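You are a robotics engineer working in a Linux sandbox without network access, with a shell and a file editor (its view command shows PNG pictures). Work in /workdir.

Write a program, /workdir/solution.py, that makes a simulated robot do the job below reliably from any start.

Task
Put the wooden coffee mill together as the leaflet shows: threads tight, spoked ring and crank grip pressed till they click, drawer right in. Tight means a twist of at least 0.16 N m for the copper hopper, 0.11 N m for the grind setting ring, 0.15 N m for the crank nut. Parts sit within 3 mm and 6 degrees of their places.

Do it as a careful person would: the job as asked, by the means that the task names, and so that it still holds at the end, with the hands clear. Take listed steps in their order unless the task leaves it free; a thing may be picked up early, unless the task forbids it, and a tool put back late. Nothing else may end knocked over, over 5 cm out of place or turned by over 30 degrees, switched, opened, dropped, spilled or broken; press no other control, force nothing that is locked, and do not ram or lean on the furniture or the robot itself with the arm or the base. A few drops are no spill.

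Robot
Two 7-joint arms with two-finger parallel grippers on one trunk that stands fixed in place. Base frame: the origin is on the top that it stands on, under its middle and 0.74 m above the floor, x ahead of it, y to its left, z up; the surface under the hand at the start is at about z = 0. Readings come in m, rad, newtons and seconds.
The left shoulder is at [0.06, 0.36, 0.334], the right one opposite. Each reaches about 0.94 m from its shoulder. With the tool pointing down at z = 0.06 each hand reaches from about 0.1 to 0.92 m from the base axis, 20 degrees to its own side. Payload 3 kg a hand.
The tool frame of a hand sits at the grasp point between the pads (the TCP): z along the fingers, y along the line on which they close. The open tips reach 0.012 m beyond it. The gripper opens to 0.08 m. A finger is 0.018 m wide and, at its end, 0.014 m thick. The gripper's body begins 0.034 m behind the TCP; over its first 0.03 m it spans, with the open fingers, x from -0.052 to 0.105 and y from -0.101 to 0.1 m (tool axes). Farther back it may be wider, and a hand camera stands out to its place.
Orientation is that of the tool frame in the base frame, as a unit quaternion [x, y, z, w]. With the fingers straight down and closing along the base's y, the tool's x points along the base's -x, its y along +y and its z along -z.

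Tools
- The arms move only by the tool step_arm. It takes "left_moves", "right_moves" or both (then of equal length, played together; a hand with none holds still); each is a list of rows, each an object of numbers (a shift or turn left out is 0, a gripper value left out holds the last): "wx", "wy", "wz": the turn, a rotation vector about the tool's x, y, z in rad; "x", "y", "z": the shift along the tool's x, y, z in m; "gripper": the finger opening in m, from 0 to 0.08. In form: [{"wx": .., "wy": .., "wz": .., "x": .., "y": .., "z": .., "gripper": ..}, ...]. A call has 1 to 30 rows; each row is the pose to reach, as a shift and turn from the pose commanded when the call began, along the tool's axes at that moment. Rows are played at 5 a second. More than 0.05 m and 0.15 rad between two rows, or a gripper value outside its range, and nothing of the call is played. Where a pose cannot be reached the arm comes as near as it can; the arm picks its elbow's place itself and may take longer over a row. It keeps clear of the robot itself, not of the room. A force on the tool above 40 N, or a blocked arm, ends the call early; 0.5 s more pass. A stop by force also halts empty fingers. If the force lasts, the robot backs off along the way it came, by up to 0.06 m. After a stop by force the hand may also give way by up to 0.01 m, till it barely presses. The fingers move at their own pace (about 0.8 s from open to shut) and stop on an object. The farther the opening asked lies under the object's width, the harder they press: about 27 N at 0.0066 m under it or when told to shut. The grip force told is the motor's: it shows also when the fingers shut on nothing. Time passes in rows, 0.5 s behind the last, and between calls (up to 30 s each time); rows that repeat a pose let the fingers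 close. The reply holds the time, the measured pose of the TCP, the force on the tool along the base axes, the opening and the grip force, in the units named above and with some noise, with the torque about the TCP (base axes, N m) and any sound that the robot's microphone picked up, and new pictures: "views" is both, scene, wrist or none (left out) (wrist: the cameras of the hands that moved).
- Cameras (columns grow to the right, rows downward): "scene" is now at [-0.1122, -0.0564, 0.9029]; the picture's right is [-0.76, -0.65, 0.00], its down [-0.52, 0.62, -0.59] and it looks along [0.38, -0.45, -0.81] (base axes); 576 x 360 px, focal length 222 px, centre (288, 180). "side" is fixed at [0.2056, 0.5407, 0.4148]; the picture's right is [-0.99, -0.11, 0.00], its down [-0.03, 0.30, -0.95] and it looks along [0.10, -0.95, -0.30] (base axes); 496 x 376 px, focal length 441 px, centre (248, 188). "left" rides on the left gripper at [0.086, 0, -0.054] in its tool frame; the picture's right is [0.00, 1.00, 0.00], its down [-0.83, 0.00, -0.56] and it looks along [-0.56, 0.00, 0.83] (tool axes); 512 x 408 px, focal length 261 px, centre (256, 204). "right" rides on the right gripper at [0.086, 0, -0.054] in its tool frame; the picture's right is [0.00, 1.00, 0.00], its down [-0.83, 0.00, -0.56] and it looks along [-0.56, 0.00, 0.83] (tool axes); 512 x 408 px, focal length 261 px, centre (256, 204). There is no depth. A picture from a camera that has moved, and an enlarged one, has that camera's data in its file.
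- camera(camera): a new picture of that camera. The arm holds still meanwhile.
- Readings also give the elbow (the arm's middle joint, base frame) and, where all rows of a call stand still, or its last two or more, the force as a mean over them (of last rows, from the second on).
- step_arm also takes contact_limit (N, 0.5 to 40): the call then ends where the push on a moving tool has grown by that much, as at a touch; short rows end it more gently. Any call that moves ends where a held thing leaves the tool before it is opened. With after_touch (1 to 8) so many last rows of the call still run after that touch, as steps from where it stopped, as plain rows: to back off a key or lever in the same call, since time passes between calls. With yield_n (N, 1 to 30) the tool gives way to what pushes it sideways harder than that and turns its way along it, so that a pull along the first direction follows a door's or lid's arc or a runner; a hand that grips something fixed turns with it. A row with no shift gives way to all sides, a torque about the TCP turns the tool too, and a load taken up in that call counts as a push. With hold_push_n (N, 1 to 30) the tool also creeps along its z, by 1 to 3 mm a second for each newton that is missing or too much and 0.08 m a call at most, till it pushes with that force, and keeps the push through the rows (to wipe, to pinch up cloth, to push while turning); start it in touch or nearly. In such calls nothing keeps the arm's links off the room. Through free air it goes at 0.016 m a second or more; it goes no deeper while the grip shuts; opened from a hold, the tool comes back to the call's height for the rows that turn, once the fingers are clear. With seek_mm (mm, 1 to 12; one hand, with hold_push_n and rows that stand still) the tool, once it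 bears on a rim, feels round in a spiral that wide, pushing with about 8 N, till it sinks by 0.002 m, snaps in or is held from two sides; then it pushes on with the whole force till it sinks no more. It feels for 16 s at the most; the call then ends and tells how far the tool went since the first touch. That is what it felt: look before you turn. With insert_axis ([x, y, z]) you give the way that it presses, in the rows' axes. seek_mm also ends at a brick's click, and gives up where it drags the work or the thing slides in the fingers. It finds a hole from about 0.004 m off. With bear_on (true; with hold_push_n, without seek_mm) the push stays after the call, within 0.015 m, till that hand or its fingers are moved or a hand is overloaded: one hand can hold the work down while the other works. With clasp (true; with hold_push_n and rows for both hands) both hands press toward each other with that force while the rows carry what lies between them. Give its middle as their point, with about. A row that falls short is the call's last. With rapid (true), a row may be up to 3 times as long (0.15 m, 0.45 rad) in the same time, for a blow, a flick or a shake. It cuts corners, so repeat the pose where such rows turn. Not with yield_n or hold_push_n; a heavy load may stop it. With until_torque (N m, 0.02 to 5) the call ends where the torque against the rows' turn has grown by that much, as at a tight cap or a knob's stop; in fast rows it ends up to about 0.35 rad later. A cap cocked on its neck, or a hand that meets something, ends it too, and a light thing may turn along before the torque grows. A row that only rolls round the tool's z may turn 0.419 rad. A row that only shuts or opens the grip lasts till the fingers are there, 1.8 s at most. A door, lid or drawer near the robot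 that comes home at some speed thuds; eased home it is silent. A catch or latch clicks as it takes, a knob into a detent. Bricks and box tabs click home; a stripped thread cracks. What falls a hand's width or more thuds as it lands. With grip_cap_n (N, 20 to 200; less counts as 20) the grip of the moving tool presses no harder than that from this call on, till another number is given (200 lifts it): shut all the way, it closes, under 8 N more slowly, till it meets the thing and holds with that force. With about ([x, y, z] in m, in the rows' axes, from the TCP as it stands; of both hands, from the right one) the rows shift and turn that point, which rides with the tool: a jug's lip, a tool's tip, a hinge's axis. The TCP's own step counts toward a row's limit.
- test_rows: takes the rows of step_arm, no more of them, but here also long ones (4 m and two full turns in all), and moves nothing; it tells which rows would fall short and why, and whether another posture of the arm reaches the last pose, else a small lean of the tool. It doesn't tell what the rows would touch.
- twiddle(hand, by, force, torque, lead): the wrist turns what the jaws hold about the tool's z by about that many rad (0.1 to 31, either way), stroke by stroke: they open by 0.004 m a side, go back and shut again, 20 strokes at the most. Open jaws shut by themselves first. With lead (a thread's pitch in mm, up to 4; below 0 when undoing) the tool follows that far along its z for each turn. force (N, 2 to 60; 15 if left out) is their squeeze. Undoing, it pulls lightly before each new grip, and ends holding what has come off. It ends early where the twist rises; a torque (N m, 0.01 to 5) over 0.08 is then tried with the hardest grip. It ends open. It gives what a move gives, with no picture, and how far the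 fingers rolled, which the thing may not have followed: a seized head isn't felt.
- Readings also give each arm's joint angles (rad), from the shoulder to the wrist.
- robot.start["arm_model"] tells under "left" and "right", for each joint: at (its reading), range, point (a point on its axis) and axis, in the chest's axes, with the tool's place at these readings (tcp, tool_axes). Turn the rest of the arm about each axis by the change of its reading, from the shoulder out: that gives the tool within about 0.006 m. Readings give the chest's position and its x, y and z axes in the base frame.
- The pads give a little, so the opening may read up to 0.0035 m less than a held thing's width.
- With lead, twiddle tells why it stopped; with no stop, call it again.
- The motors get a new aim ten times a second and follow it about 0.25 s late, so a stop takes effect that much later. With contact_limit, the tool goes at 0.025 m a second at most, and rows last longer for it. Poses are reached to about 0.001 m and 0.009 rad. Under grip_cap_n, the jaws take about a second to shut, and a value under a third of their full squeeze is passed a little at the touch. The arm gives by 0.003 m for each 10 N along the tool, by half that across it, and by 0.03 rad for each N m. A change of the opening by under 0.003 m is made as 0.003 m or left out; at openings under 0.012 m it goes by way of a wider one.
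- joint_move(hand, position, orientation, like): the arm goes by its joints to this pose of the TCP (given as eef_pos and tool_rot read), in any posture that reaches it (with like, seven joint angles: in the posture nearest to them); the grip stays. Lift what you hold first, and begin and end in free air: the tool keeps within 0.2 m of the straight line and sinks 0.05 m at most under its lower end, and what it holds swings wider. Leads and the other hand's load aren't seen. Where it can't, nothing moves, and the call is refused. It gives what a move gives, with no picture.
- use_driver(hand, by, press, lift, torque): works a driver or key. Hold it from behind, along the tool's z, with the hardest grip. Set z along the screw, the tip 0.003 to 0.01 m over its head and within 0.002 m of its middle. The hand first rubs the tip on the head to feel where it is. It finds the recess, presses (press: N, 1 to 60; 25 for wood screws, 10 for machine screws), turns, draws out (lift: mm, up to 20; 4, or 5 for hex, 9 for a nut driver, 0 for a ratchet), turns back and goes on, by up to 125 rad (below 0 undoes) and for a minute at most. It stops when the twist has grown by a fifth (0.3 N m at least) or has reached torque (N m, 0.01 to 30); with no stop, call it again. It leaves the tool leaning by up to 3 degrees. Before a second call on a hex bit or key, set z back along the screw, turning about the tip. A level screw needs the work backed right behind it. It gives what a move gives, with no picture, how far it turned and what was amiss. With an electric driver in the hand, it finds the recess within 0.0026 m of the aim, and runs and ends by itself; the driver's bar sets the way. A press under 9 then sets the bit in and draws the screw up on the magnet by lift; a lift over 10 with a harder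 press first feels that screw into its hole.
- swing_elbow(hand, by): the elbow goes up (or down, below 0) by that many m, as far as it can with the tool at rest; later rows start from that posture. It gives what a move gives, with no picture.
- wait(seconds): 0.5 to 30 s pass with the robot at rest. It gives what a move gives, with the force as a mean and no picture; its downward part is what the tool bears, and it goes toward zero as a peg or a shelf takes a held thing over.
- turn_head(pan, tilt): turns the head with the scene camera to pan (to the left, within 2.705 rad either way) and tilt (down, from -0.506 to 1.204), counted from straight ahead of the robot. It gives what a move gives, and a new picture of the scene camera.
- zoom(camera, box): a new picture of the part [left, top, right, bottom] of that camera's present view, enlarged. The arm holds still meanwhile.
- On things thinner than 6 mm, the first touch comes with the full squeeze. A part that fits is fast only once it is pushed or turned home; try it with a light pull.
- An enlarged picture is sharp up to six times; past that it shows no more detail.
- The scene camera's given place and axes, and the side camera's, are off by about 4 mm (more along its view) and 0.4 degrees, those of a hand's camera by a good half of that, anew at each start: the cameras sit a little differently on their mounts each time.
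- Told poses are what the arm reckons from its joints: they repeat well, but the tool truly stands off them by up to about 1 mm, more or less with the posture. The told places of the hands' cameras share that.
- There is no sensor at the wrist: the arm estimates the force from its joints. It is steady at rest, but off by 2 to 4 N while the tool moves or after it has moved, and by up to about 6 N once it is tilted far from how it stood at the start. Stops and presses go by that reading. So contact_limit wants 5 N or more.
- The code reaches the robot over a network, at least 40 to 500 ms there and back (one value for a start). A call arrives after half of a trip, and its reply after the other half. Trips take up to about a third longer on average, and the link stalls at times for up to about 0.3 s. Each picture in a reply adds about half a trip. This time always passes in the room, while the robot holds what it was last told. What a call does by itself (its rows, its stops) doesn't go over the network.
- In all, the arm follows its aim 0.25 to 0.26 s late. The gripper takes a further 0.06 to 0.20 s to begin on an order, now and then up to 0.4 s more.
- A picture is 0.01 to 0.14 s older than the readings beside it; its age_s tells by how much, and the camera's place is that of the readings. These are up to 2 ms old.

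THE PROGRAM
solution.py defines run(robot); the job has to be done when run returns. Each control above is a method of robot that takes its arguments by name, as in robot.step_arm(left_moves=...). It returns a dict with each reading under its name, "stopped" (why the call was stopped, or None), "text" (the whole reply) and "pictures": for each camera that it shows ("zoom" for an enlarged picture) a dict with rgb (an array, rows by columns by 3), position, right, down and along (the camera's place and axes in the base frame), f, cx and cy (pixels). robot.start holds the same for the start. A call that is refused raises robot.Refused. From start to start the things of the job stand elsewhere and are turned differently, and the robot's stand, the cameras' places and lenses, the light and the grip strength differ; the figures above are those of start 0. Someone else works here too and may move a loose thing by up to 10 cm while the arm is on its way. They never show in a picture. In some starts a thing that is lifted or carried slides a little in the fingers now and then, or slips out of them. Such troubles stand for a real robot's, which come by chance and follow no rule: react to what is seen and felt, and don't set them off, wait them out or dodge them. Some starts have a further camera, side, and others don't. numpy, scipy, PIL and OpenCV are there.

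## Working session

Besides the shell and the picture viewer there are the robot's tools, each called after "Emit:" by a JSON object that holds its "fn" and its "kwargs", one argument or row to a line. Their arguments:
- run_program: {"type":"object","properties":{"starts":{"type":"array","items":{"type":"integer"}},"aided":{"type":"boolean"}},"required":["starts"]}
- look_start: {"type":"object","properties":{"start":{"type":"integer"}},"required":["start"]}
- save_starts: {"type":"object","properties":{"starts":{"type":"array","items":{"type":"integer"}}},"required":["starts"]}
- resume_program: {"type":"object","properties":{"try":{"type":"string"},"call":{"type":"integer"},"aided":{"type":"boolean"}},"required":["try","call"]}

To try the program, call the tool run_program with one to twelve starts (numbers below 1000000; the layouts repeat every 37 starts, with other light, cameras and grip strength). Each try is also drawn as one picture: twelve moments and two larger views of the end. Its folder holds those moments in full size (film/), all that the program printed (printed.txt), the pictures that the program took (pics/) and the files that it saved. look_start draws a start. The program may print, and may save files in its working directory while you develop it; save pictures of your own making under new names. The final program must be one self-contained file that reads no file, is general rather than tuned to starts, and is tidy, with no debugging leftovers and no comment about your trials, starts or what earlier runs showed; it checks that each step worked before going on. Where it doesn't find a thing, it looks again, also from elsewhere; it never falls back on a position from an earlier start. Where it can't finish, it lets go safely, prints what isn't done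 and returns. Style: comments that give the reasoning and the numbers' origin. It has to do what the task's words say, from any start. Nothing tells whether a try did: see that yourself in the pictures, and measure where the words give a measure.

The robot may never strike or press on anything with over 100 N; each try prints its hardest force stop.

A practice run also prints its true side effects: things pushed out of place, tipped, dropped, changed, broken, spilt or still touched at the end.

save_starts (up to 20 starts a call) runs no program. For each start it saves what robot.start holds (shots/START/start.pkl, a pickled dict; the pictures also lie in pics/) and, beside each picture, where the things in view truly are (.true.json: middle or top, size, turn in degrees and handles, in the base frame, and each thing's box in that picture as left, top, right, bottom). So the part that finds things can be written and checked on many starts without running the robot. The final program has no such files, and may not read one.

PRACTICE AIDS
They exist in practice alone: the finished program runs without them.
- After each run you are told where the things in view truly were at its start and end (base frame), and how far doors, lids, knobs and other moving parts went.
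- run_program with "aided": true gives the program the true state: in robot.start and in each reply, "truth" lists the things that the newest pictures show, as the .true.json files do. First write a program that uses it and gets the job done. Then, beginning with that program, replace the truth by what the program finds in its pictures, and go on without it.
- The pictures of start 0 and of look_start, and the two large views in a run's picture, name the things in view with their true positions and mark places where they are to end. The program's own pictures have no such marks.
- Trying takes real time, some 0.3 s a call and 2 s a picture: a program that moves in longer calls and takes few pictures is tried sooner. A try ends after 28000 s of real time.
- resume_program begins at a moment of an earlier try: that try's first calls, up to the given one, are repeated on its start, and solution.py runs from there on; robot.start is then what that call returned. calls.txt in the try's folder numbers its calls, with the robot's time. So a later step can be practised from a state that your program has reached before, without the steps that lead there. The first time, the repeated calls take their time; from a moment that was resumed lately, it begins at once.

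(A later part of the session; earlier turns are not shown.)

```bash
cd /workdir; cat dev/src/40_vision.py dev/src/50_cell.py
```

```text
# --------------------------------------------------------------------------------------
# Seeing. There is no depth, so a part is placed by laying its shape's edges on the edges
# in the picture.
# --------------------------------------------------------------------------------------
class Picture:
    def __init__(self, shot, camera, fingers=(), tool=None):
        self.rgb = shot["rgb"]
        self.focal, self.centre = shot["f"], np.array([shot["cx"], shot["cy"]])
        self.camera = camera        # pose: x right, y down, z along the view
        self.fingers = list(fingers)
        self.screens = list(fingers)    # (solid, pose) pairs known to stand in the view
        self.tool = tool
        self.size = np.array(self.rgb.shape[1::-1])
        # In logarithms an edge is as strong in shade as in light; the 30 tames dark grain.
        self.tone = np.log(self.rgb.astype(np.float32) + 30)
        self.blurs, self.slopes = {}, {}

    @property
    def eye(self):
        return self.camera[:3, 3]

    def project(self, points):
        local = (points - self.eye) @ self.camera[:3, :3]
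        return self.centre + self.focal * local[..., :2] / np.maximum(local[..., 2:], 1e-3)

    def motion(self, points, shifts):
        """How the points' pixels move when the points move by small shifts."""
        return (self.project(points + shifts * 1e-5) - self.project(points)) * 1e5

    def shows(self, pixels, border=2):
        return ((pixels > border) & (pixels < self.size - border)).all(-1)

    def pixel_size(self, point):
        return (point - self.eye) @ self.camera[:3, 2] / self.focal

    def blurred(self, sigma):
        sigma = max(0.75, round(sigma * 2) / 2)
        if sigma not in self.blurs:
            self.blurs[sigma] = cv2.GaussianBlur(self.tone, (0, 0), sigma)
        return self.blurs[sigma]

    def slope(self, sigma):
        """Per pixel, the edge strength (0 to 1) times the cosine and sine of twice its direction."""
        sigma = max(0.75, round(sigma * 2) / 2)
        if sigma not in self.slopes:
            gx, gy = (cv2.Sobel(self.blurred(sigma), -1, k, 1 - k) * (sigma + 0.7) / 8 for k in (1, 0))
            pair = np.stack([(gx * gx - gy * gy).sum(2), 2 * (gx * gy).sum(2)], -1)
            power = norm(pair)[..., None]
            self.slopes[sigma] = pair / (power + FAINT_EDGE ** 2)
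        return self.slopes[sigma]

    def outline(self, model, frame, screens=()):
        """The visible edge points of a part (in its own frame) and their normals in the picture."""
        found = []
        for solid in model.solids:
            points, directions, outward = solid.edges(carry(inverse(frame @ solid.frame), self.eye))
            rot = solid.frame[:3, :3].T
            found.append((carry(solid.frame, points), directions @ rot, outward @ rot))
        own, directions, outward = (np.vstack(arrays) for arrays in zip(*found))
        points = carry(frame, own)
        keep = self.shows(self.project(points)) & (points[:, 2] > -0.002)
        solids = [(solid, frame) for solid in model.solids] + list(screens) + self.screens
        keep[keep] = ~hidden(self.eye, carry(frame, own + 0.0003 * outward)[keep], solids)
        heading = unit(self.motion(points[keep], unit(directions[keep]) @ frame[:3, :3].T))
        return own[keep], heading[:, ::-1] * (1, -1)

    def nearest_edges(self, pixels, normals, reach):
        """Along each normal: how far off the best edge lies (px), and its strength (0 to 1)."""
        sigma = reach / 5
        steps = np.linspace(-reach, reach, 21)
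        where = (pixels[:, None] + steps[:, None] * normals[:, None] - 0.5).astype(np.float32)
        strip = cv2.remap(self.blurred(sigma), where[..., 0], where[..., 1], cv2.INTER_CUBIC,
                          borderMode=cv2.BORDER_REPLICATE)
        slope = norm(np.gradient(strip, steps, axis=1)) * (max(sigma, 0.75) + 0.7)
        left, middle, right = slope[:, :-2], slope[:, 1:-1], slope[:, 2:]
        appeal = np.where((middle >= left) & (middle > right), np.sqrt(middle), 0)
        best = (appeal * np.exp(-1.5 * (steps[1:-1] / reach) ** 2)).argmax(1)
        rows = np.arange(len(best))
        left, middle, right, appeal = (a[rows, best] for a in (left, middle, right, appeal))
        vertex = np.clip((right - left) / (2 * (2 * middle - left - right) + 1e-9), -1, 1)
        strength = (appeal > 0) * middle ** 2 / (middle ** 2 + FAINT_EDGE ** 2)
        return steps[best + 1] + vertex * (steps[1] - steps[0]), strength

    def agreement(self, pixels, normals, sigma):
        """How well edges of the right direction run through these pixels (0 to 1 each)."""
        index = np.clip(pixels, 0, self.size - 1).astype(int)
        pair = self.slope(sigma)[index[..., 1], index[..., 0]]
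        return np.maximum(pair[..., 0] * (normals[..., 0] ** 2 - normals[..., 1] ** 2)
                          + pair[..., 1] * 2 * normals[..., 0] * normals[..., 1], 0)


FAINT_EDGE = 0.05       # an edge of this slope counts half: well above wood grain and noise
SIZE_ERROR = 0.12 * MM  # how well the models' radii are known
FEW_POINTS = 12         # with less of an outline in view, a part counts as hidden


def nudged(frame, axes, change):
    """The frame after a small shift and turn (six numbers) along and about the given axes."""
    rot = axes[:3, :3]
    return shifted(swung(frame, axes[:3, 3], rot @ change[3:]), rot @ change[:3])


def adjust(sightings, place, spread, reaches, guess=0.0):
    """Finds the numbers that lay the outlines best on the pictures' edges.

    sightings: (picture, model) pairs. place(numbers): the pose for each of them. spread: how
    far from zero each number is expected (0: it is fixed). reaches: how far an edge is
    looked for in each round. Gives the numbers and the share of the outlines that found an edge."""
    spread = np.asarray(spread, float)
    free, numbers = np.flatnonzero(spread), np.zeros(len(spread)) + guess
    for reach in reaches:
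        outlines = [picture.outline(model, frame)
                    for (picture, model), frame in zip(sightings, place(numbers))]
        used = [k for k, (own, _) in enumerate(outlines) if len(own)]
        if not used:
            return numbers, 0.0
        for _ in range(3):
            frames = place(numbers)
            moved = [place(numbers + 1e-5 * np.eye(len(spread))[k]) for k in free]
            rows, gaps, weights, close = [], [], [], []
            for k in used:
                picture, (own, normals) = sightings[k][0], outlines[k]
                pixels = picture.project(carry(frames[k], own))
                grain = picture.pixel_size(carry(frames[k], own.mean(0)))
                span = max(reach / grain, 2.5)
                gap, strength = picture.nearest_edges(pixels, normals, span)
                rows.append(np.array([((picture.project(carry(other[k], own)) - pixels) * normals).sum(1)
                                      for other in moved]).T * 1e5)
                gaps.append(gap)
                # Neighbouring points share their errors, so one counts as good to a quarter
                # of a millimetre or one pixel only.
                weights.append(strength / (1 + (gap / (0.4 * span)) ** 2) ** 2
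                               / max(0.25 * MM / grain, 1) ** 2)
                close.append(strength * (abs(gap) < max(0.35 * MM / grain, 1.2)))
            rows, gaps, weights = np.vstack(rows), np.concatenate(gaps), np.concatenate(weights)
            normal = rows.T @ (rows * weights[:, None]) + np.diag(spread[free] ** -2)
            numbers[free] += np.linalg.solve(normal, rows.T @ (weights * gaps)
                                             - numbers[free] / spread[free] ** 2)
    return numbers, float(np.concatenate(close).mean())


def best_shift(picture, model, frame, axes, reach, step):
    """Tries shifts on a grid along the given axes; gives the best pose and its score."""
    ticks = np.arange(-int(reach / step), int(reach / step) + 1) * step
    shifts = np.array(list(itertools.product(ticks, repeat=len(axes)))) @ axes
    own, normals = picture.outline(model, frame)
    if len(own) < FEW_POINTS:
        return frame, 0.0
    every = slice(None, None, 1 + len(own) // 250)
    points = carry(frame, own[every])
    pixels = picture.project(points + shifts[:, None])
    sigma = 0.45 * step / picture.pixel_size(points.mean(0))
    scores = (picture.agreement(pixels, normals[every], sigma) * picture.shows(pixels)).mean(1)
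    return shifted(frame, shifts[scores.argmax()]), scores.max()


def best_turn(picture, model, frame, centre, yaws, reach, step):
    """The same for several turns about the upright through a centre, with shifts on the level."""
    return max((best_shift(picture, model, swung(frame, centre, yaw * UP), np.eye(3)[:2], reach, step)
                for yaw in yaws), key=lambda found: found[1])


def fit(picture, model, frame, axes, spread, reach=2 * MM, start=None):
    """Moves a part along and about the axes till it fits the picture.

    frame is where it is expected and spread how sure that is; start is a better first guess.
    Gives the pose, and the share of its outline that lies on edges."""
    # A model a tenth of a millimetre too large looks like a part nearer to the camera. A
    # seventh number, a shift along the line of sight, takes that up and is then dropped.
    own = picture.outline(model, frame if start is None else start)[0]
    if len(own) < FEW_POINTS:
        return frame, 0.0
    sight = carry(frame, own.mean(0)) - picture.eye
    spread = np.r_[spread, SIZE_ERROR / norm(own.std(0))]
    guess = np.zeros(7)
    if start is not None:
        change = inverse(axes) @ start @ inverse(frame) @ axes
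        guess[:6] = np.r_[change[:3, 3], rotvec_of(change[:3, :3])]
    numbers, share = adjust([(picture, model)], lambda n: [shifted(nudged(frame, axes, n[:6]), n[6] * sight)],
                            spread, reach * np.array([1, 0.5, 0.25]), guess)
    return nudged(frame, axes, numbers[:6]), share


# --------------------------------------------------------------------------------------
# The cell: the robot, its hand cameras, and what is known of the room.
# --------------------------------------------------------------------------------------
# What a finger hides, with y counted from its pad's face: the pad and the knuckle.
FINGER_SCREENS = [Brick((-9, 9), (-0.3, 15), (-6.2, 11.2)), Brick((-11, 11), (7, 28), (-40, -6))]
# Four sharp edges of the black pad on the open finger at +y and at -y, measured in enlarged pictures.
PAD_EDGES = np.array([[(8.4, 49.25, -3), (8.4, 49.25, 8.5)], [(8.4, 43, 9.86), (8.4, 48, 9.86)],
                      [(6, 47.85, -5.6), (-7, 47.85, -5.6)], [(-8.3, 42, -5.6), (-8.3, 47, -5.6)]])
PADS = [Model("pad", [Wire(PAD_EDGES * (1, side, 1))], round_=False) for side in (1, -1)]
# A hand camera is off by a good half of 4 mm (more along its view) and 0.4 degrees.
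CAMERA_SPREAD = [2.5 * MM, 2.5 * MM, 5 * MM] + [0.25 * DEG] * 3
ARM_ERROR = 0.5 * MM        # the tool stands off its told place by up to 1 mm
GOOD_FIT = 0.55             # share of an outline that has to lie on edges; right fits give 0.7 up


def told_camera(shot):
    u, _, v = np.linalg.svd(np.c_[shot["right"], shot["down"], shot["along"]])
    return pose(shot["position"], u @ v)


class Cell:
    def __init__(self, robot):
        self.robot, self.reply = robot, robot.start
        self.arms = self.left, self.right = Arm(self, "left"), Arm(self, "right")
        self.things = {model: Thing(model) for model in (
            MILL, HOLDER, DRAWER, BURR, SHAFT, HOPPER, SPOKED, BUSH, SETTING, SPACER, CRANK, NUT, GRIP)}
        self.mill = self.things[MILL]
        self.fitted = {self.mill: np.eye(4)}      # what is on the mill, with its pose there
        self.lens = {arm: robot.start["pictures"][arm.side] for arm in self.arms}
        self.mount = {arm: inverse(arm.tool) @ told_camera(self.lens[arm]) for arm in self.arms}
        self.mount_error = {arm: np.eye(4) for arm in self.arms}
        self.fixtures = []
        self.sounds = []

    def call(self, name, **arguments):
        reply = getattr(self.robot, name)(**arguments)
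        if "left_eef_pos" in reply:
            self.reply = reply
        self.sounds += re.findall(r"heard: (.*)", reply["text"])
        return reply

    def standing(self, without=()):
        """The things whose place is known and which are in no hand."""
        return [thing for thing in self.things.values() if thing.frame is not None
                and thing not in without and all(thing is not arm.load for arm in self.arms)]

    def loose(self):
        """The parts that may be put elsewhere; the shaft stands only in its holder."""
        return [thing for thing in self.standing(self.fitted)
                if thing.model is not HOLDER and (thing.model is not SHAFT or thing.lies)]

    def blocks(self):
        return Blocks([box_block(np.eye(4), (-1, 2), (-2, 2), (-1, 0))] + self.fixtures
                      + [block for thing in self.standing() for block in thing.blocks])

    def gaps(self, balls, things):
        """Room between balls (x, y, z, radius) and each of these things, and the fixtures (None)."""
        owned = [(None, block) for block in self.fixtures] + [(t, block) for t in things for block in t.blocks]
        apart = (Blocks([block for _, block in owned]).distances(balls[:, :3]) - balls[:, 3:]).min(0)
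        gaps = {}
        for (owner, _), gap in zip(owned, apart):
            gaps[owner] = min(gap, gaps.get(owner, np.inf))
        return gaps

    def set_mill(self, frame):
        for thing, on_mill in self.fitted.items():
            thing.frame = frame @ on_mill

    def assembly(self):
        return joined("mill", [(thing.model, on_mill) for thing, on_mill in self.fitted.items()])

    # ---- hand cameras ----
    def look(self, arm, point, size):
        """An enlarged picture from a hand camera that spans size round a point."""
        error = self.mount_error[arm]
        whole = Picture(self.lens[arm], arm.tool @ self.mount[arm] @ error)
        half = whole.size / 2 * np.clip(size / whole.pixel_size(point) / whole.size[1], 1 / 6, 1)
        middle = np.clip(whole.project(point), half, whole.size - half)
        box = np.r_[middle - half, middle + half].round().astype(int).tolist()
        shot = self.call("zoom", camera=arm.side, box=box)["pictures"]["zoom"]
        tool = told_camera(shot) @ inverse(self.mount[arm])
        fingers = [(solid, tool @ upright(0, 0, 0, side) @ pose((0, arm.width / 2, 0)))
                   for solid in FINGER_SCREENS for side in (0, np.pi)]
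        return Picture(shot, told_camera(shot) @ error, fingers, tool)

    def screen(self, picture, subjects, arm):
        """Lets the other things hide what lies behind them in a picture."""
        others = [(thing.model, thing.frame) for thing in self.standing(subjects)]
        if arm.load is not None and arm.load not in subjects:
            others.append((arm.load.model, picture.tool @ arm.in_hand))
        picture.screens = picture.fingers + [
            (solid, frame) for model, frame in others for solid in model.solids
            if picture.shows(picture.project(carry(frame, model.skin))).any()]

    def correct_camera(self, arm, sightings):
        """Moves a hand camera on its mount till it agrees with (picture, model, pose seen) triples."""
        mill, spread = self.mill.frame, np.r_[CAMERA_SPREAD, 0.02, 0.02, ARM_ERROR, 0, 0, 0.2]

        def place(numbers):
            back = inverse(nudged(np.eye(4), np.eye(4), numbers[:6]))
            return [picture.camera @ back @ inverse(picture.camera)
                    @ (nudged(mill, mill, numbers[6:]) if model is MILL else picture.tool)
                    for picture, model, _ in sightings]

        def misses(scaled):
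            pixels = [picture.project(carry(frame, model.skin[::9])) - picture.project(carry(seen, model.skin[::9]))
                      for (picture, model, seen), frame in zip(sightings, place(scaled * spread))]
            return np.r_[np.vstack(pixels).ravel() / 3, scaled]

        # The first guess comes from the single fits, the last from all edges together.
        numbers, share = adjust([sighting[:2] for sighting in sightings], place, spread,
                                (1.5 * MM, 0.8 * MM, 0.4 * MM), least_squares(misses, np.zeros(12)).x * spread)
        if share < GOOD_FIT:
            raise Trouble(f"the {arm.side} camera does not show the fingers and the mill as it should")
        change = nudged(np.eye(4), np.eye(4), numbers[:6])
        self.mount_error[arm] = self.mount_error[arm] @ change
        self.set_mill(nudged(mill, mill, numbers[6:]))
        for picture, _, _ in sightings:
            picture.camera = picture.camera @ change

    def calibrate(self, arm):
        """Finds how the camera truly sits on the hand.

        The open fingers fix its place. Its tilt comes from three looks at the mill; only the
        last joint turns between them, so the arm's own error stays the same."""
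        arm.fingers(OPEN)
        sightings = []
        for pad in PADS:
            picture = self.look(arm, carry(arm.tool, pad.middle), 0.042)
            picture.screens = []
            seen, _ = best_shift(picture, pad, picture.tool, picture.camera[:3, :2].T, 10 * MM, 0.5 * MM)
            sightings.append((picture, pad, seen))
        self.correct_camera(arm, sightings)
        sightings = [(picture, pad, picture.tool) for picture, pad, _ in sightings]
        top, blocks = carry(self.mill.frame, (0, 0, MILL.height)), self.blocks()
        for lean in (0, -0.35, 0.35, -0.6, 0.6):
            # The camera's axis meets the tool's 73 mm beyond the fingers; a little farther is safer.
            heading = np.arctan2(*(top - arm.shoulder)[1::-1])
            joints = arm.postures(pose(top, hand_rot(heading, lean)) @ pose((0, 0, -0.095)))
            rolled = np.repeat(joints[np.argsort(arm.strain(joints))][:40:4, None], 9, 1)
            rolled[..., 6] = np.linspace(-2, 2, 9) * (1 if arm.joints[6] < 0 else -1)
            clear = [way for way in rolled if arm.travel_gaps(way, blocks).min() > TRAVEL_GAP]
            for joints in clear[0][::4] if clear else []:
                arm.travel(joints)
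                picture = self.look(arm, top, 0.18)
                self.screen(picture, [self.mill], arm)
                frame, share = self.search(picture, MILL, self.mill.frame, 0.025, 6 * DEG)
                if share > GOOD_FIT:
                    sightings.append((picture, MILL, frame))
            if len(sightings) > 3:
                return self.correct_camera(arm, sightings)
        raise Trouble(f"the {arm.side} camera does not find the mill")

    def search(self, picture, model, frame, reach, yaw_reach):
        """Finds a part that stands up to reach off on the table, and is turned by up to yaw_reach."""
        middle = carry(frame, model.middle)
        step = np.clip(reach / 12, 0.8 * MM, 2.5 * MM)
        turns = int(yaw_reach * model.size / 2 / (1.5 * step))
        yaws = np.arange(-turns, turns + 1) * yaw_reach / max(turns, 1)
        frame = best_turn(picture, model, frame, middle, yaws, reach, step)[0]
        return fit(picture, model, frame, pose(carry(frame, model.middle)),
                   [3 * MM, 3 * MM, ARM_ERROR, 0, 0, min(yaw_reach, 0.1)], max(1.5 * step, 1.5 * MM))
```

```bash
cd /workdir; cat dev/src/55_planning.py dev/src/60_handling.py
```

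```text
# --------------------------------------------------------------------------------------
# Planning: which arm takes a part, by which hold, and what has to be moved first.
# Costs are on the scale of Arm.strain, where an easy posture costs about 1.
# --------------------------------------------------------------------------------------
PAD = np.array([(x, 0, z) for x in np.linspace(-8.4, 8.4, 7) for z in np.linspace(-5.6, 12, 11)]) * MM
YAWS = np.arange(0, 360, 20) * DEG
HAND_GAP = 2.5 * MM         # least room between the hand and a thing beside it
LOAD_GAP = 6 * MM           # the same for a load, of which only points on the skin are checked
LIFT = 0.08                 # from this height above its grasp the camera has a part in the middle
CLEARING_COST = 2.5         # for each part that has to be put aside first
STAGING_COST = 2.5          # for setting the part itself down and taking it anew


class Hold:
    """One way to grasp a part: the tool's pose in the part's frame, and the width there."""

    def __init__(self, tool, width, cost):
        self.tool, self.width, self.cost = tool, width, cost
        self.opening = min(width + 14 * MM, OPEN)
        self.lean = tilt_of(tool @ np.diag([1, -1, -1, 1]))


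def holds(width, band, pitches, at=(0, 0), yaws=(0,), cost=0.0):
    """Holds whose pads reach down to the foot of a band of heights (mm) and bear on it at a place.

    The pitches (degrees) come in the order of preference."""
    found = []
    for yaw, (rank, pitch) in itertools.product(yaws, enumerate(pitches)):
        rot = hand_rot(yaw * DEG, pitch * DEG)
        pad = PAD @ rot.T
        height = band[0] * MM - pad[:, 2].min()
        bearing = pad[pad[:, 2] + height <= band[1] * MM].mean(0)
        place = np.r_[np.array(at) * MM - bearing[:2], height]
        found.append(Hold(pose(place, rot), width * MM, cost + 0.3 * rank))
    return found


# Up to 55 degrees a hold can put a part on the mill; the steeper ones are for lying parts.
LEANS = (0, 20, -20, 35, -35, 45, -45, 55, -55, 70, -70, 88, -88)

# The band of each hold is what stays free once the part is on the mill. Over the shaft,
# whose tip would meet the palm, the planner finds that only the leaning holds will do.
HOLDS = {
    MILL: holds(51.2, (71.5, 80), (0,), yaws=range(0, 360, 30)),
    DRAWER: [hold for side in (1, -1) for hold in
             holds(74, (12, 34), side * np.array([15, 30, 0]), (0, -20), (-90 * side,))
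             + holds(3.7, (17, 34), side * np.array([15, 30, 0]), (35.15, -18), (-90 * side,), 1.5)
             + holds(3.7, (17, 34), side * np.array([15, 30, 0]), (-35.15, -18), (-90 * side,), 1.5)
             + holds(74, (12, 34), side * np.array([-15, -30]), (0, 10), (-90 * side,), 2.0)
             + holds(3.7, (17, 34), (0, 20, -20), (0, 54.65), (90 + 90 * side,), 2.0)],
    BURR: holds(42, (11, 19), LEANS),
    SHAFT: holds(8, (84, 103), LEANS),
    HOPPER: holds(59.2, (32, 54), (40, 35, 45, 0, 20, -20, -45, 55, 88, -88)),
    SPOKED: holds(23.2, (12.5, 20), (35, 45, 0, 20, -20, -45)),
    BUSH: holds(20, (17, 23), LEANS),
    SETTING: holds(39.8, (9, 20), LEANS),
    SPACER: holds(20, (1.5, 9), LEANS),
    # With its arm towards the camera the crank hides the shaft.
    CRANK: holds(18, (1.5, 10), (0, 20, -20)) + holds(18, (1.5, 10), (0, 20, -20), yaws=(180,), cost=2.0),
    NUT: holds(24.4, (4.5, 14), LEANS),
    # The ball sits where the pads' grooves cross, 3 mm beyond the TCP.
    GRIP: [Hold(pose((0, 0, 0.0235), hand_rot(0, pitch * DEG)) @ pose((0, 0, -0.003)), 0.0288, 0.3 * rank)
           for rank, pitch in enumerate(LEANS)],
}


# Holds that only serve to put a part elsewhere: the crank by its pin, a lying part by its ends.
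SPARE_HOLDS = {model: [Hold(pose((0.003, 0, model.height / 2), turn(1, -np.pi / 2) @ turn(2, side)),
                            model.height, 2.0) for side in (np.pi / 2, -np.pi / 2)]
               for model in (BURR, HOPPER, BUSH, SETTING, SPACER, NUT, GRIP)}
SPARE_HOLDS[CRANK] = holds(7, (11, 23), (0, 20), (72, 0), range(0, 360, 30), 2.0)


def way_down(tool, rise):
    return [shifted(tool, rise * UP), tool]


def cheapest(options):
    return min(filter(None, options), key=lambda option: option.cost, default=None)


class Planner:
    def __init__(self, cell):
        self.cell = cell

    def best_way(self, arm, ways, opening, thing=None, in_hand=None, may_clear=False, other_joints=REST):
        """The cheapest of several ways (lists of tool poses), or None.

        thing is what the hand is after, and in_hand its pose if it is carried. With may_clear,
        loose parts in the way only add to the cost and are named."""
        cell = self.cell
        others = cell.standing([thing])
        movable = cell.loose() if may_clear else []
        rated = []
        for way in ways:
            tools = along(way, 0.015, 0.2)
            balls = swept(tools, arm.hand_balls(opening, loaded=False))
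            if (balls[:, 2] < balls[:, 3] - 0.5 * MM).any():
                continue
            gaps = cell.gaps(balls, others)
            if in_hand is not None:
                skin = np.c_[thing.model.skin, np.full(len(thing.model.skin), LOAD_GAP - HAND_GAP)]
                load = swept(np.array(tools) @ in_hand, skin)
                for other, gap in cell.gaps(load, [t for t in others if t not in cell.fitted]).items():
                    gaps[other] = min(gap, gaps[other])
                balls = np.vstack([balls, load])
            in_way = [other for other in gaps if gaps[other] < HAND_GAP]
            if all(other in movable for other in in_way):
                tightest = min(gap for other, gap in gaps.items() if other not in in_way)
                rated.append(SimpleNamespace(cost=CLEARING_COST * len(in_way) + 100 * max(0.012 - tightest, 0),
                                             arm=arm, tools=way, in_way=in_way, room=balls))
        best, blocks = None, cell.blocks()
        for option in sorted(rated, key=lambda option: option.cost):
            if best and best.cost < option.cost + 1.4:
                break
            posture = arm.best_posture(option.tools, blocks, other_joints)
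            if posture:
                option.cost, option.posture = option.cost + posture[0], posture[1]
                best = cheapest([best, option])
        return best

    def best_grasp(self, arm, thing, frame, hold, may_clear):
        # The pads have to be at one height; a lying round part is counted round from its top.
        first = np.arctan2(frame[2, 1], frame[2, 0]) if tilt_of(frame) > 0.5 else 0
        turns = first + YAWS if thing.model.round else [0]
        tools = [frame @ upright(0, 0, 0, spin) @ hold.tool for spin in turns]
        tools = [tool for tool in tools if tool[2, 2] < -0.5 and abs(tool[2, 1]) < 0.25]
        # On a thin lying part the pads stop just short of the table.
        tools = [shifted(tool, np.clip(1.2 * MM - carry(tool, PAD)[:, 2].min(), 0, 5 * MM) * UP) for tool in tools]
        grasp = self.best_way(arm, [way_down(tool, LIFT) for tool in tools], hold.opening, thing, may_clear=may_clear)
        if grasp:
            grasp.hold, grasp.in_hand = hold, inverse(grasp.tools[-1]) @ frame
            grasp.cost += hold.cost
        return grasp

    def plan(self, thing, options, work, arms, may_clear=True):
        """Chooses the arm and hold with which a part is taken and its work is done.

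        work(grasp) gives the ways that do the work with the tool at that pose on the part.
        Gives the best grasp that suits the work (or None) and the best use for each arm and hold."""
        best, uses = None, []
        for hold, arm in itertools.product(sorted(options, key=lambda h: h.cost), arms[::-1]):
            if best and best.cost < hold.cost + 2.6:
                break
            use = self.best_way(arm, work(hold.tool), hold.opening, thing, inverse(hold.tool), may_clear)
            if use:
                use.hold = hold
                uses.append(use)
                grasp = self.best_grasp(arm, thing, thing.frame, hold, may_clear)
                if grasp:
                    grasp.cost, grasp.use = grasp.cost + use.cost, use
                    best = cheapest([best, grasp])
        return best, sorted(uses, key=lambda use: use.cost + use.hold.cost)

    def spots(self, thing, keep_clear):
        """Places on the job's side of the tape where a part can be put, the best first."""
        cell, model = self.cell, thing.model
        grid = np.array([(x, y, 0.01) for x in np.arange(0.12, 0.58, 0.015)
                         for y in np.arange(cell.wall + 0.08, cell.tape, 0.015)])
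        reach = model.size / 2 if thing.lies else norm((model.skin - model.middle)[:, :2]).max()
        beside = Blocks(cell.fixtures + [block for other in cell.standing([thing]) for block in other.blocks])
        room = beside.distance(grid) - reach
        for balls in keep_clear:
            low = balls[balls[:, 2] - balls[:, 3] < model.height + 0.01]
            if len(low):
                room = np.minimum(room, cKDTree(low[:, :2]).query(grid[:, :2])[0] - reach - low[:, 3].mean())
        # An arm works best some 0.42 m from its shoulder; 45 mm round a part let the fingers in.
        awkward = np.min([abs(norm((grid - arm.shoulder)[:, :2]) - 0.42) for arm in cell.arms], 0)
        merit = np.minimum(room, 0.045) - 0.15 * awkward - 0.03 * norm(grid - cell.mill.middle)
        chosen = []
        for k in np.argsort(-merit):
            if room[k] > 0.012 and all(norm(grid[k] - other) > 0.04 for other in chosen):
                chosen.append(grid[k])
        return [upright(*place[:2]) for place in chosen]

    def plan_move(self, thing, keep_clear, suits=lambda frame: True, may_clear=True):
        """A grasp and a use that set a part down at a free spot that suits.

        A lying part is stood up if that can be done, else it is laid down again."""
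        model = thing.model
        grasps = [self.best_grasp(arm, thing, thing.frame, hold, may_clear)
                  for hold in HOLDS[model] + SPARE_HOLDS.get(model, []) for arm in self.cell.arms]
        grasps = sorted(filter(None, grasps), key=lambda grasp: grasp.cost)
        for rot in [np.eye(3)] * (model is not SHAFT) + [thing.frame[:3, :3]] * bool(thing.lies):
            rest = model.resting(rot)
            able = [grasp for grasp in grasps if (rest @ inverse(grasp.in_hand))[2, 2] < -0.5]
            able = [grasp for grasp in able if len(grasp.in_way) == len(able[0].in_way)][:5]
            for spot in self.spots(thing, keep_clear)[:25] if able else []:
                frames = [spot @ upright(0, 0, 0, yaw) @ rest for yaw in YAWS[::2]]
                if model.round and rot[2, 2] == 1:
                    frames = frames if suits(frames[0]) else []
                else:
                    frames = [frame for frame in frames if suits(frame)]
                for grasp in able if frames else []:
                    grasp.work = lambda tool: [way_down(frame @ tool, LIFT) for frame in frames]
                    grasp.use = self.best_way(grasp.arm, grasp.work(inverse(grasp.in_hand)), grasp.hold.opening,
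                                              thing, grasp.in_hand)
                    if grasp.use and grasp.use.cost < 4:
                        return grasp
        return None


# --------------------------------------------------------------------------------------
# Taking parts and setting them down.
# --------------------------------------------------------------------------------------
TOUCH = 7.0                 # N; the force reading is off by up to 4 N on the move


class Hands(Planner):
    # ---- moving ----
    def go(self, way):
        """Brings an arm to the beginning of a way, with the other arm parked."""
        way.arm.other.park()
        way.arm.travel(way.posture)

    def feel(self, arm, goal, slow=0.0, limit=TOUCH):
        """Goes straight to a pose, ending at a touch; gives how far it stayed short.

        A stop comes a quarter of a second late, so the last stretch is done in short rows.
        The force reading can stop the hand in free air, so a stop counts only if the next
        try gets no farther."""
        short = np.inf
        for _ in range(5):
            far, start, tools = norm((goal - arm.command)[:3, 3]), arm.command, []
            if far > slow + 2 * MM and short == np.inf:
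                start = pose(goal[:3, 3] + (start - goal)[:3, 3] * slow / far, goal[:3, :3])
                tools = between(arm.command, start, 0.01, 0.05)
            tools += between(start, goal, 0.8 * MM, 0.05)
            stopped = any(arm.play(tools[k:k + MAX_ROWS], contact_limit=limit)["stopped"]
                          for k in range(0, len(tools), MAX_ROWS))
            before, short = short, norm((goal - arm.tool)[:3, 3])
            if not stopped or before - short < 0.7 * MM:
                break
        return short

    # ---- looking ----
    def face(self, point, distance, arms, headings=YAWS):
        """Takes a hand camera to where it looks down at a point along one of the headings.

        Gives the arm, or None if none gets there."""
        options = []
        for arm in arms:
            ahead = carry(self.cell.mount[arm], (0, 0, distance))
            ways = [[pose(point, hand_rot(heading, pitch * DEG)) @ pose(-ahead)]
                    for heading in headings for pitch in (0, 15)]
            options.append(self.best_way(arm, ways, OPEN))
        way = cheapest(options)
        if way:
            self.go(way)
            return way.arm

    def locate(self, thing, arm, reach=0.015):
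        """Places a part anew from where the hand is."""
        cell = self.cell
        picture = cell.look(arm, thing.middle, thing.model.size + 2 * reach)
        cell.screen(picture, [thing], arm)
        turns = 0 if thing.model.round and not thing.lies else 12 * DEG
        frame, share = cell.search(picture, thing.model, thing.frame, reach, turns)
        if share < GOOD_FIT:
            thing.lose(thing.middle)
            raise Trouble(f"the {thing} is not where it was")
        frame[2, 3] = thing.frame[2, 3]
        thing.frame = frame

    def see_load(self, arm):
        """Looks how the part truly sits in the fingers; it may have slid on the pads or swung between them."""
        cell, model = self.cell, arm.load.model
        picture = cell.look(arm, carry(arm.tool @ arm.in_hand, model.middle), model.size + 0.016)
        tool = picture.tool
        frame = tool @ arm.in_hand
        askew = 3 * DEG if model is GRIP else 0.7 * DEG       # flat pads do not set a ball straight
        spread = np.array([0.6 * MM, 0.3 * MM, 0.8 * MM, askew, 2 * DEG, askew])
        frame_seen, share = fit(picture, model, frame, tool, spread, 1.5 * MM)
        tries = [best_shift(picture, model, swung(frame, tool[:3, 3], swing * tool[:3, 1]), tool[:3, ::2].T[:2],
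                            8 * MM, 0.7 * MM) for swing in np.arange(-24, 25, 3) * DEG]
        for start, _ in sorted(tries, key=lambda found: -found[1])[:3]:
            other, other_share = fit(picture, model, start, tool, 2 * spread, 1.2 * MM)
            if other_share > share + 0.03:
                frame_seen, share = other, other_share
        if share < GOOD_FIT:
            raise Trouble(f"the {arm.load} does not sit in the fingers as it was taken")
        arm.in_hand = inverse(tool) @ frame_seen

    def see_mill(self, arm):
        """Places the mill anew as this arm's camera sees it; the two arms differ by up to 3 mm."""
        cell, model = self.cell, self.cell.assembly()
        frame = upright(*cell.mill.frame[:2, 3], 0, yaw_of(cell.mill.frame))
        picture = cell.look(arm, carry(frame, model.middle), 0.19)
        cell.screen(picture, cell.fitted, arm)
        frame, share = cell.search(picture, model, frame, 0.02, 6 * DEG)
        if share < GOOD_FIT:
            raise Trouble("the mill is not where it was")
        cell.set_mill(frame)
        return picture

    def inspect(self, arms, headings=YAWS):
        """Looks at the mill from where a camera has all of it in view; gives the arm and the picture."""
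        top = max(thing.frame[2, 3] + thing.model.height for thing in self.cell.fitted)
        arm = self.face(carry(self.cell.mill.frame, (0, 0, top - 0.03)), 0.21, arms, headings)
        if arm is None:
            raise Trouble("no camera gets a view of the mill")
        if arm.width < 0.05:
            arm.fingers(OPEN)
        return arm, self.see_mill(arm)

    # ---- taking and leaving ----
    def close_on(self, thing, arm, hold, tool):
        """Comes down to a part from above and shuts the fingers on it."""
        arm.line(shifted(tool, 0.045 * UP))
        if self.feel(arm, tool) > 2 * MM:
            raise Trouble(f"the hand met something on its way to the {thing}")
        arm.fingers(0)
        if not -4 * MM < arm.width - hold.width < 2 * MM:
            raise Trouble(f"the fingers did not close on the {thing}")
        arm.load, arm.in_hand, arm.hold = thing, inverse(arm.tool) @ thing.frame, hold
        # The fingers push the part to their middle.
        arm.in_hand[1, 3] = inverse(hold.tool)[1, 3]

    def take(self, thing, grasp):
        self.go(grasp)
        grasp.arm.fingers(grasp.hold.opening)
        self.locate(thing, grasp.arm)
        self.close_on(thing, grasp.arm, grasp.hold, thing.frame @ inverse(grasp.in_hand))

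    def bring(self, arm, work):
        """Lifts the load and carries it to the beginning of the best way that does the work."""
        arm.rise(LIFT, 0.015)
        way = self.best_way(arm, work(inverse(arm.in_hand)), arm.hold.opening, arm.load, arm.in_hand)
        if way is None:
            raise Trouble(f"no way to bring the {arm.load}")
        self.go(way)
        return way

    def let_go(self, arm):
        arm.load.frame, arm.load = arm.tool @ arm.in_hand, None
        arm.fingers(arm.hold.opening)

    def set_down(self, way):
        """Lowers the load along a way till it rests on the table, and leaves it there."""
        arm, thing = way.arm, way.arm.load
        spot = way.tools[-1] @ arm.in_hand
        self.see_load(arm)
        tool = spot @ inverse(arm.in_hand)
        arm.line(shifted(tool, 0.025 * UP))
        self.feel(arm, shifted(tool, -1 * MM * UP), 0.008)
        self.let_go(arm)
        thing.frame = spot
        arm.rise(LIFT)
        self.locate(thing, arm)

    def move(self, thing, keep_clear, suits=lambda frame: True, depth=2):
        """Puts a part elsewhere on the table; tells whether there was a way."""
        grasp = self.plan_move(thing, keep_clear, suits, depth > 0)
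        if grasp and grasp.in_way:
            return (self.move(grasp.in_way[0], keep_clear + [grasp.room, grasp.use.room], depth=depth - 1)
                    and self.move(thing, keep_clear, suits, depth))
        if grasp:
            self.take(thing, grasp)
            self.set_down(self.bring(grasp.arm, grasp.work))
        return grasp is not None

    def prepare(self, thing, options, work, arms):
        """Moves parts about till a hand can take this one and do its work; gives that grasp."""
        for _ in range(10):
            grasp, uses = self.plan(thing, options, work, arms)
            if not uses:
                break

            def suits(frame):
                pairs = [(use.arm, use.hold) for use in uses[:2]]
                if tilt_of(frame) > 0.5:
                    # Laid down again, it has to point so that a leaning hand can stand it up.
                    pairs = [(arm, hold) for arm in self.cell.arms for hold in HOLDS[thing.model]
                             if grasp is None and 30 * DEG < hold.lean < 56 * DEG]
                trials = (self.best_grasp(arm, thing, frame, hold, False) for arm, hold in pairs)
                return any(trial and trial.cost - trial.hold.cost < 3.5 for trial in trials)

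            # Where no good hold for the work is to be had as the part stands, it is set down anew.
            if grasp is None or grasp.use.cost > uses[0].cost + STAGING_COST:
                if thing in self.cell.loose() and self.move(thing, [uses[0].room], suits):
                    continue
            if grasp is None:
                break
            in_way = grasp.in_way + grasp.use.in_way
            if not in_way:
                return grasp
            if not self.move(in_way[0], [grasp.room, grasp.use.room]):
                break
        raise Trouble(f"no hand can take the {thing} to its place")
```

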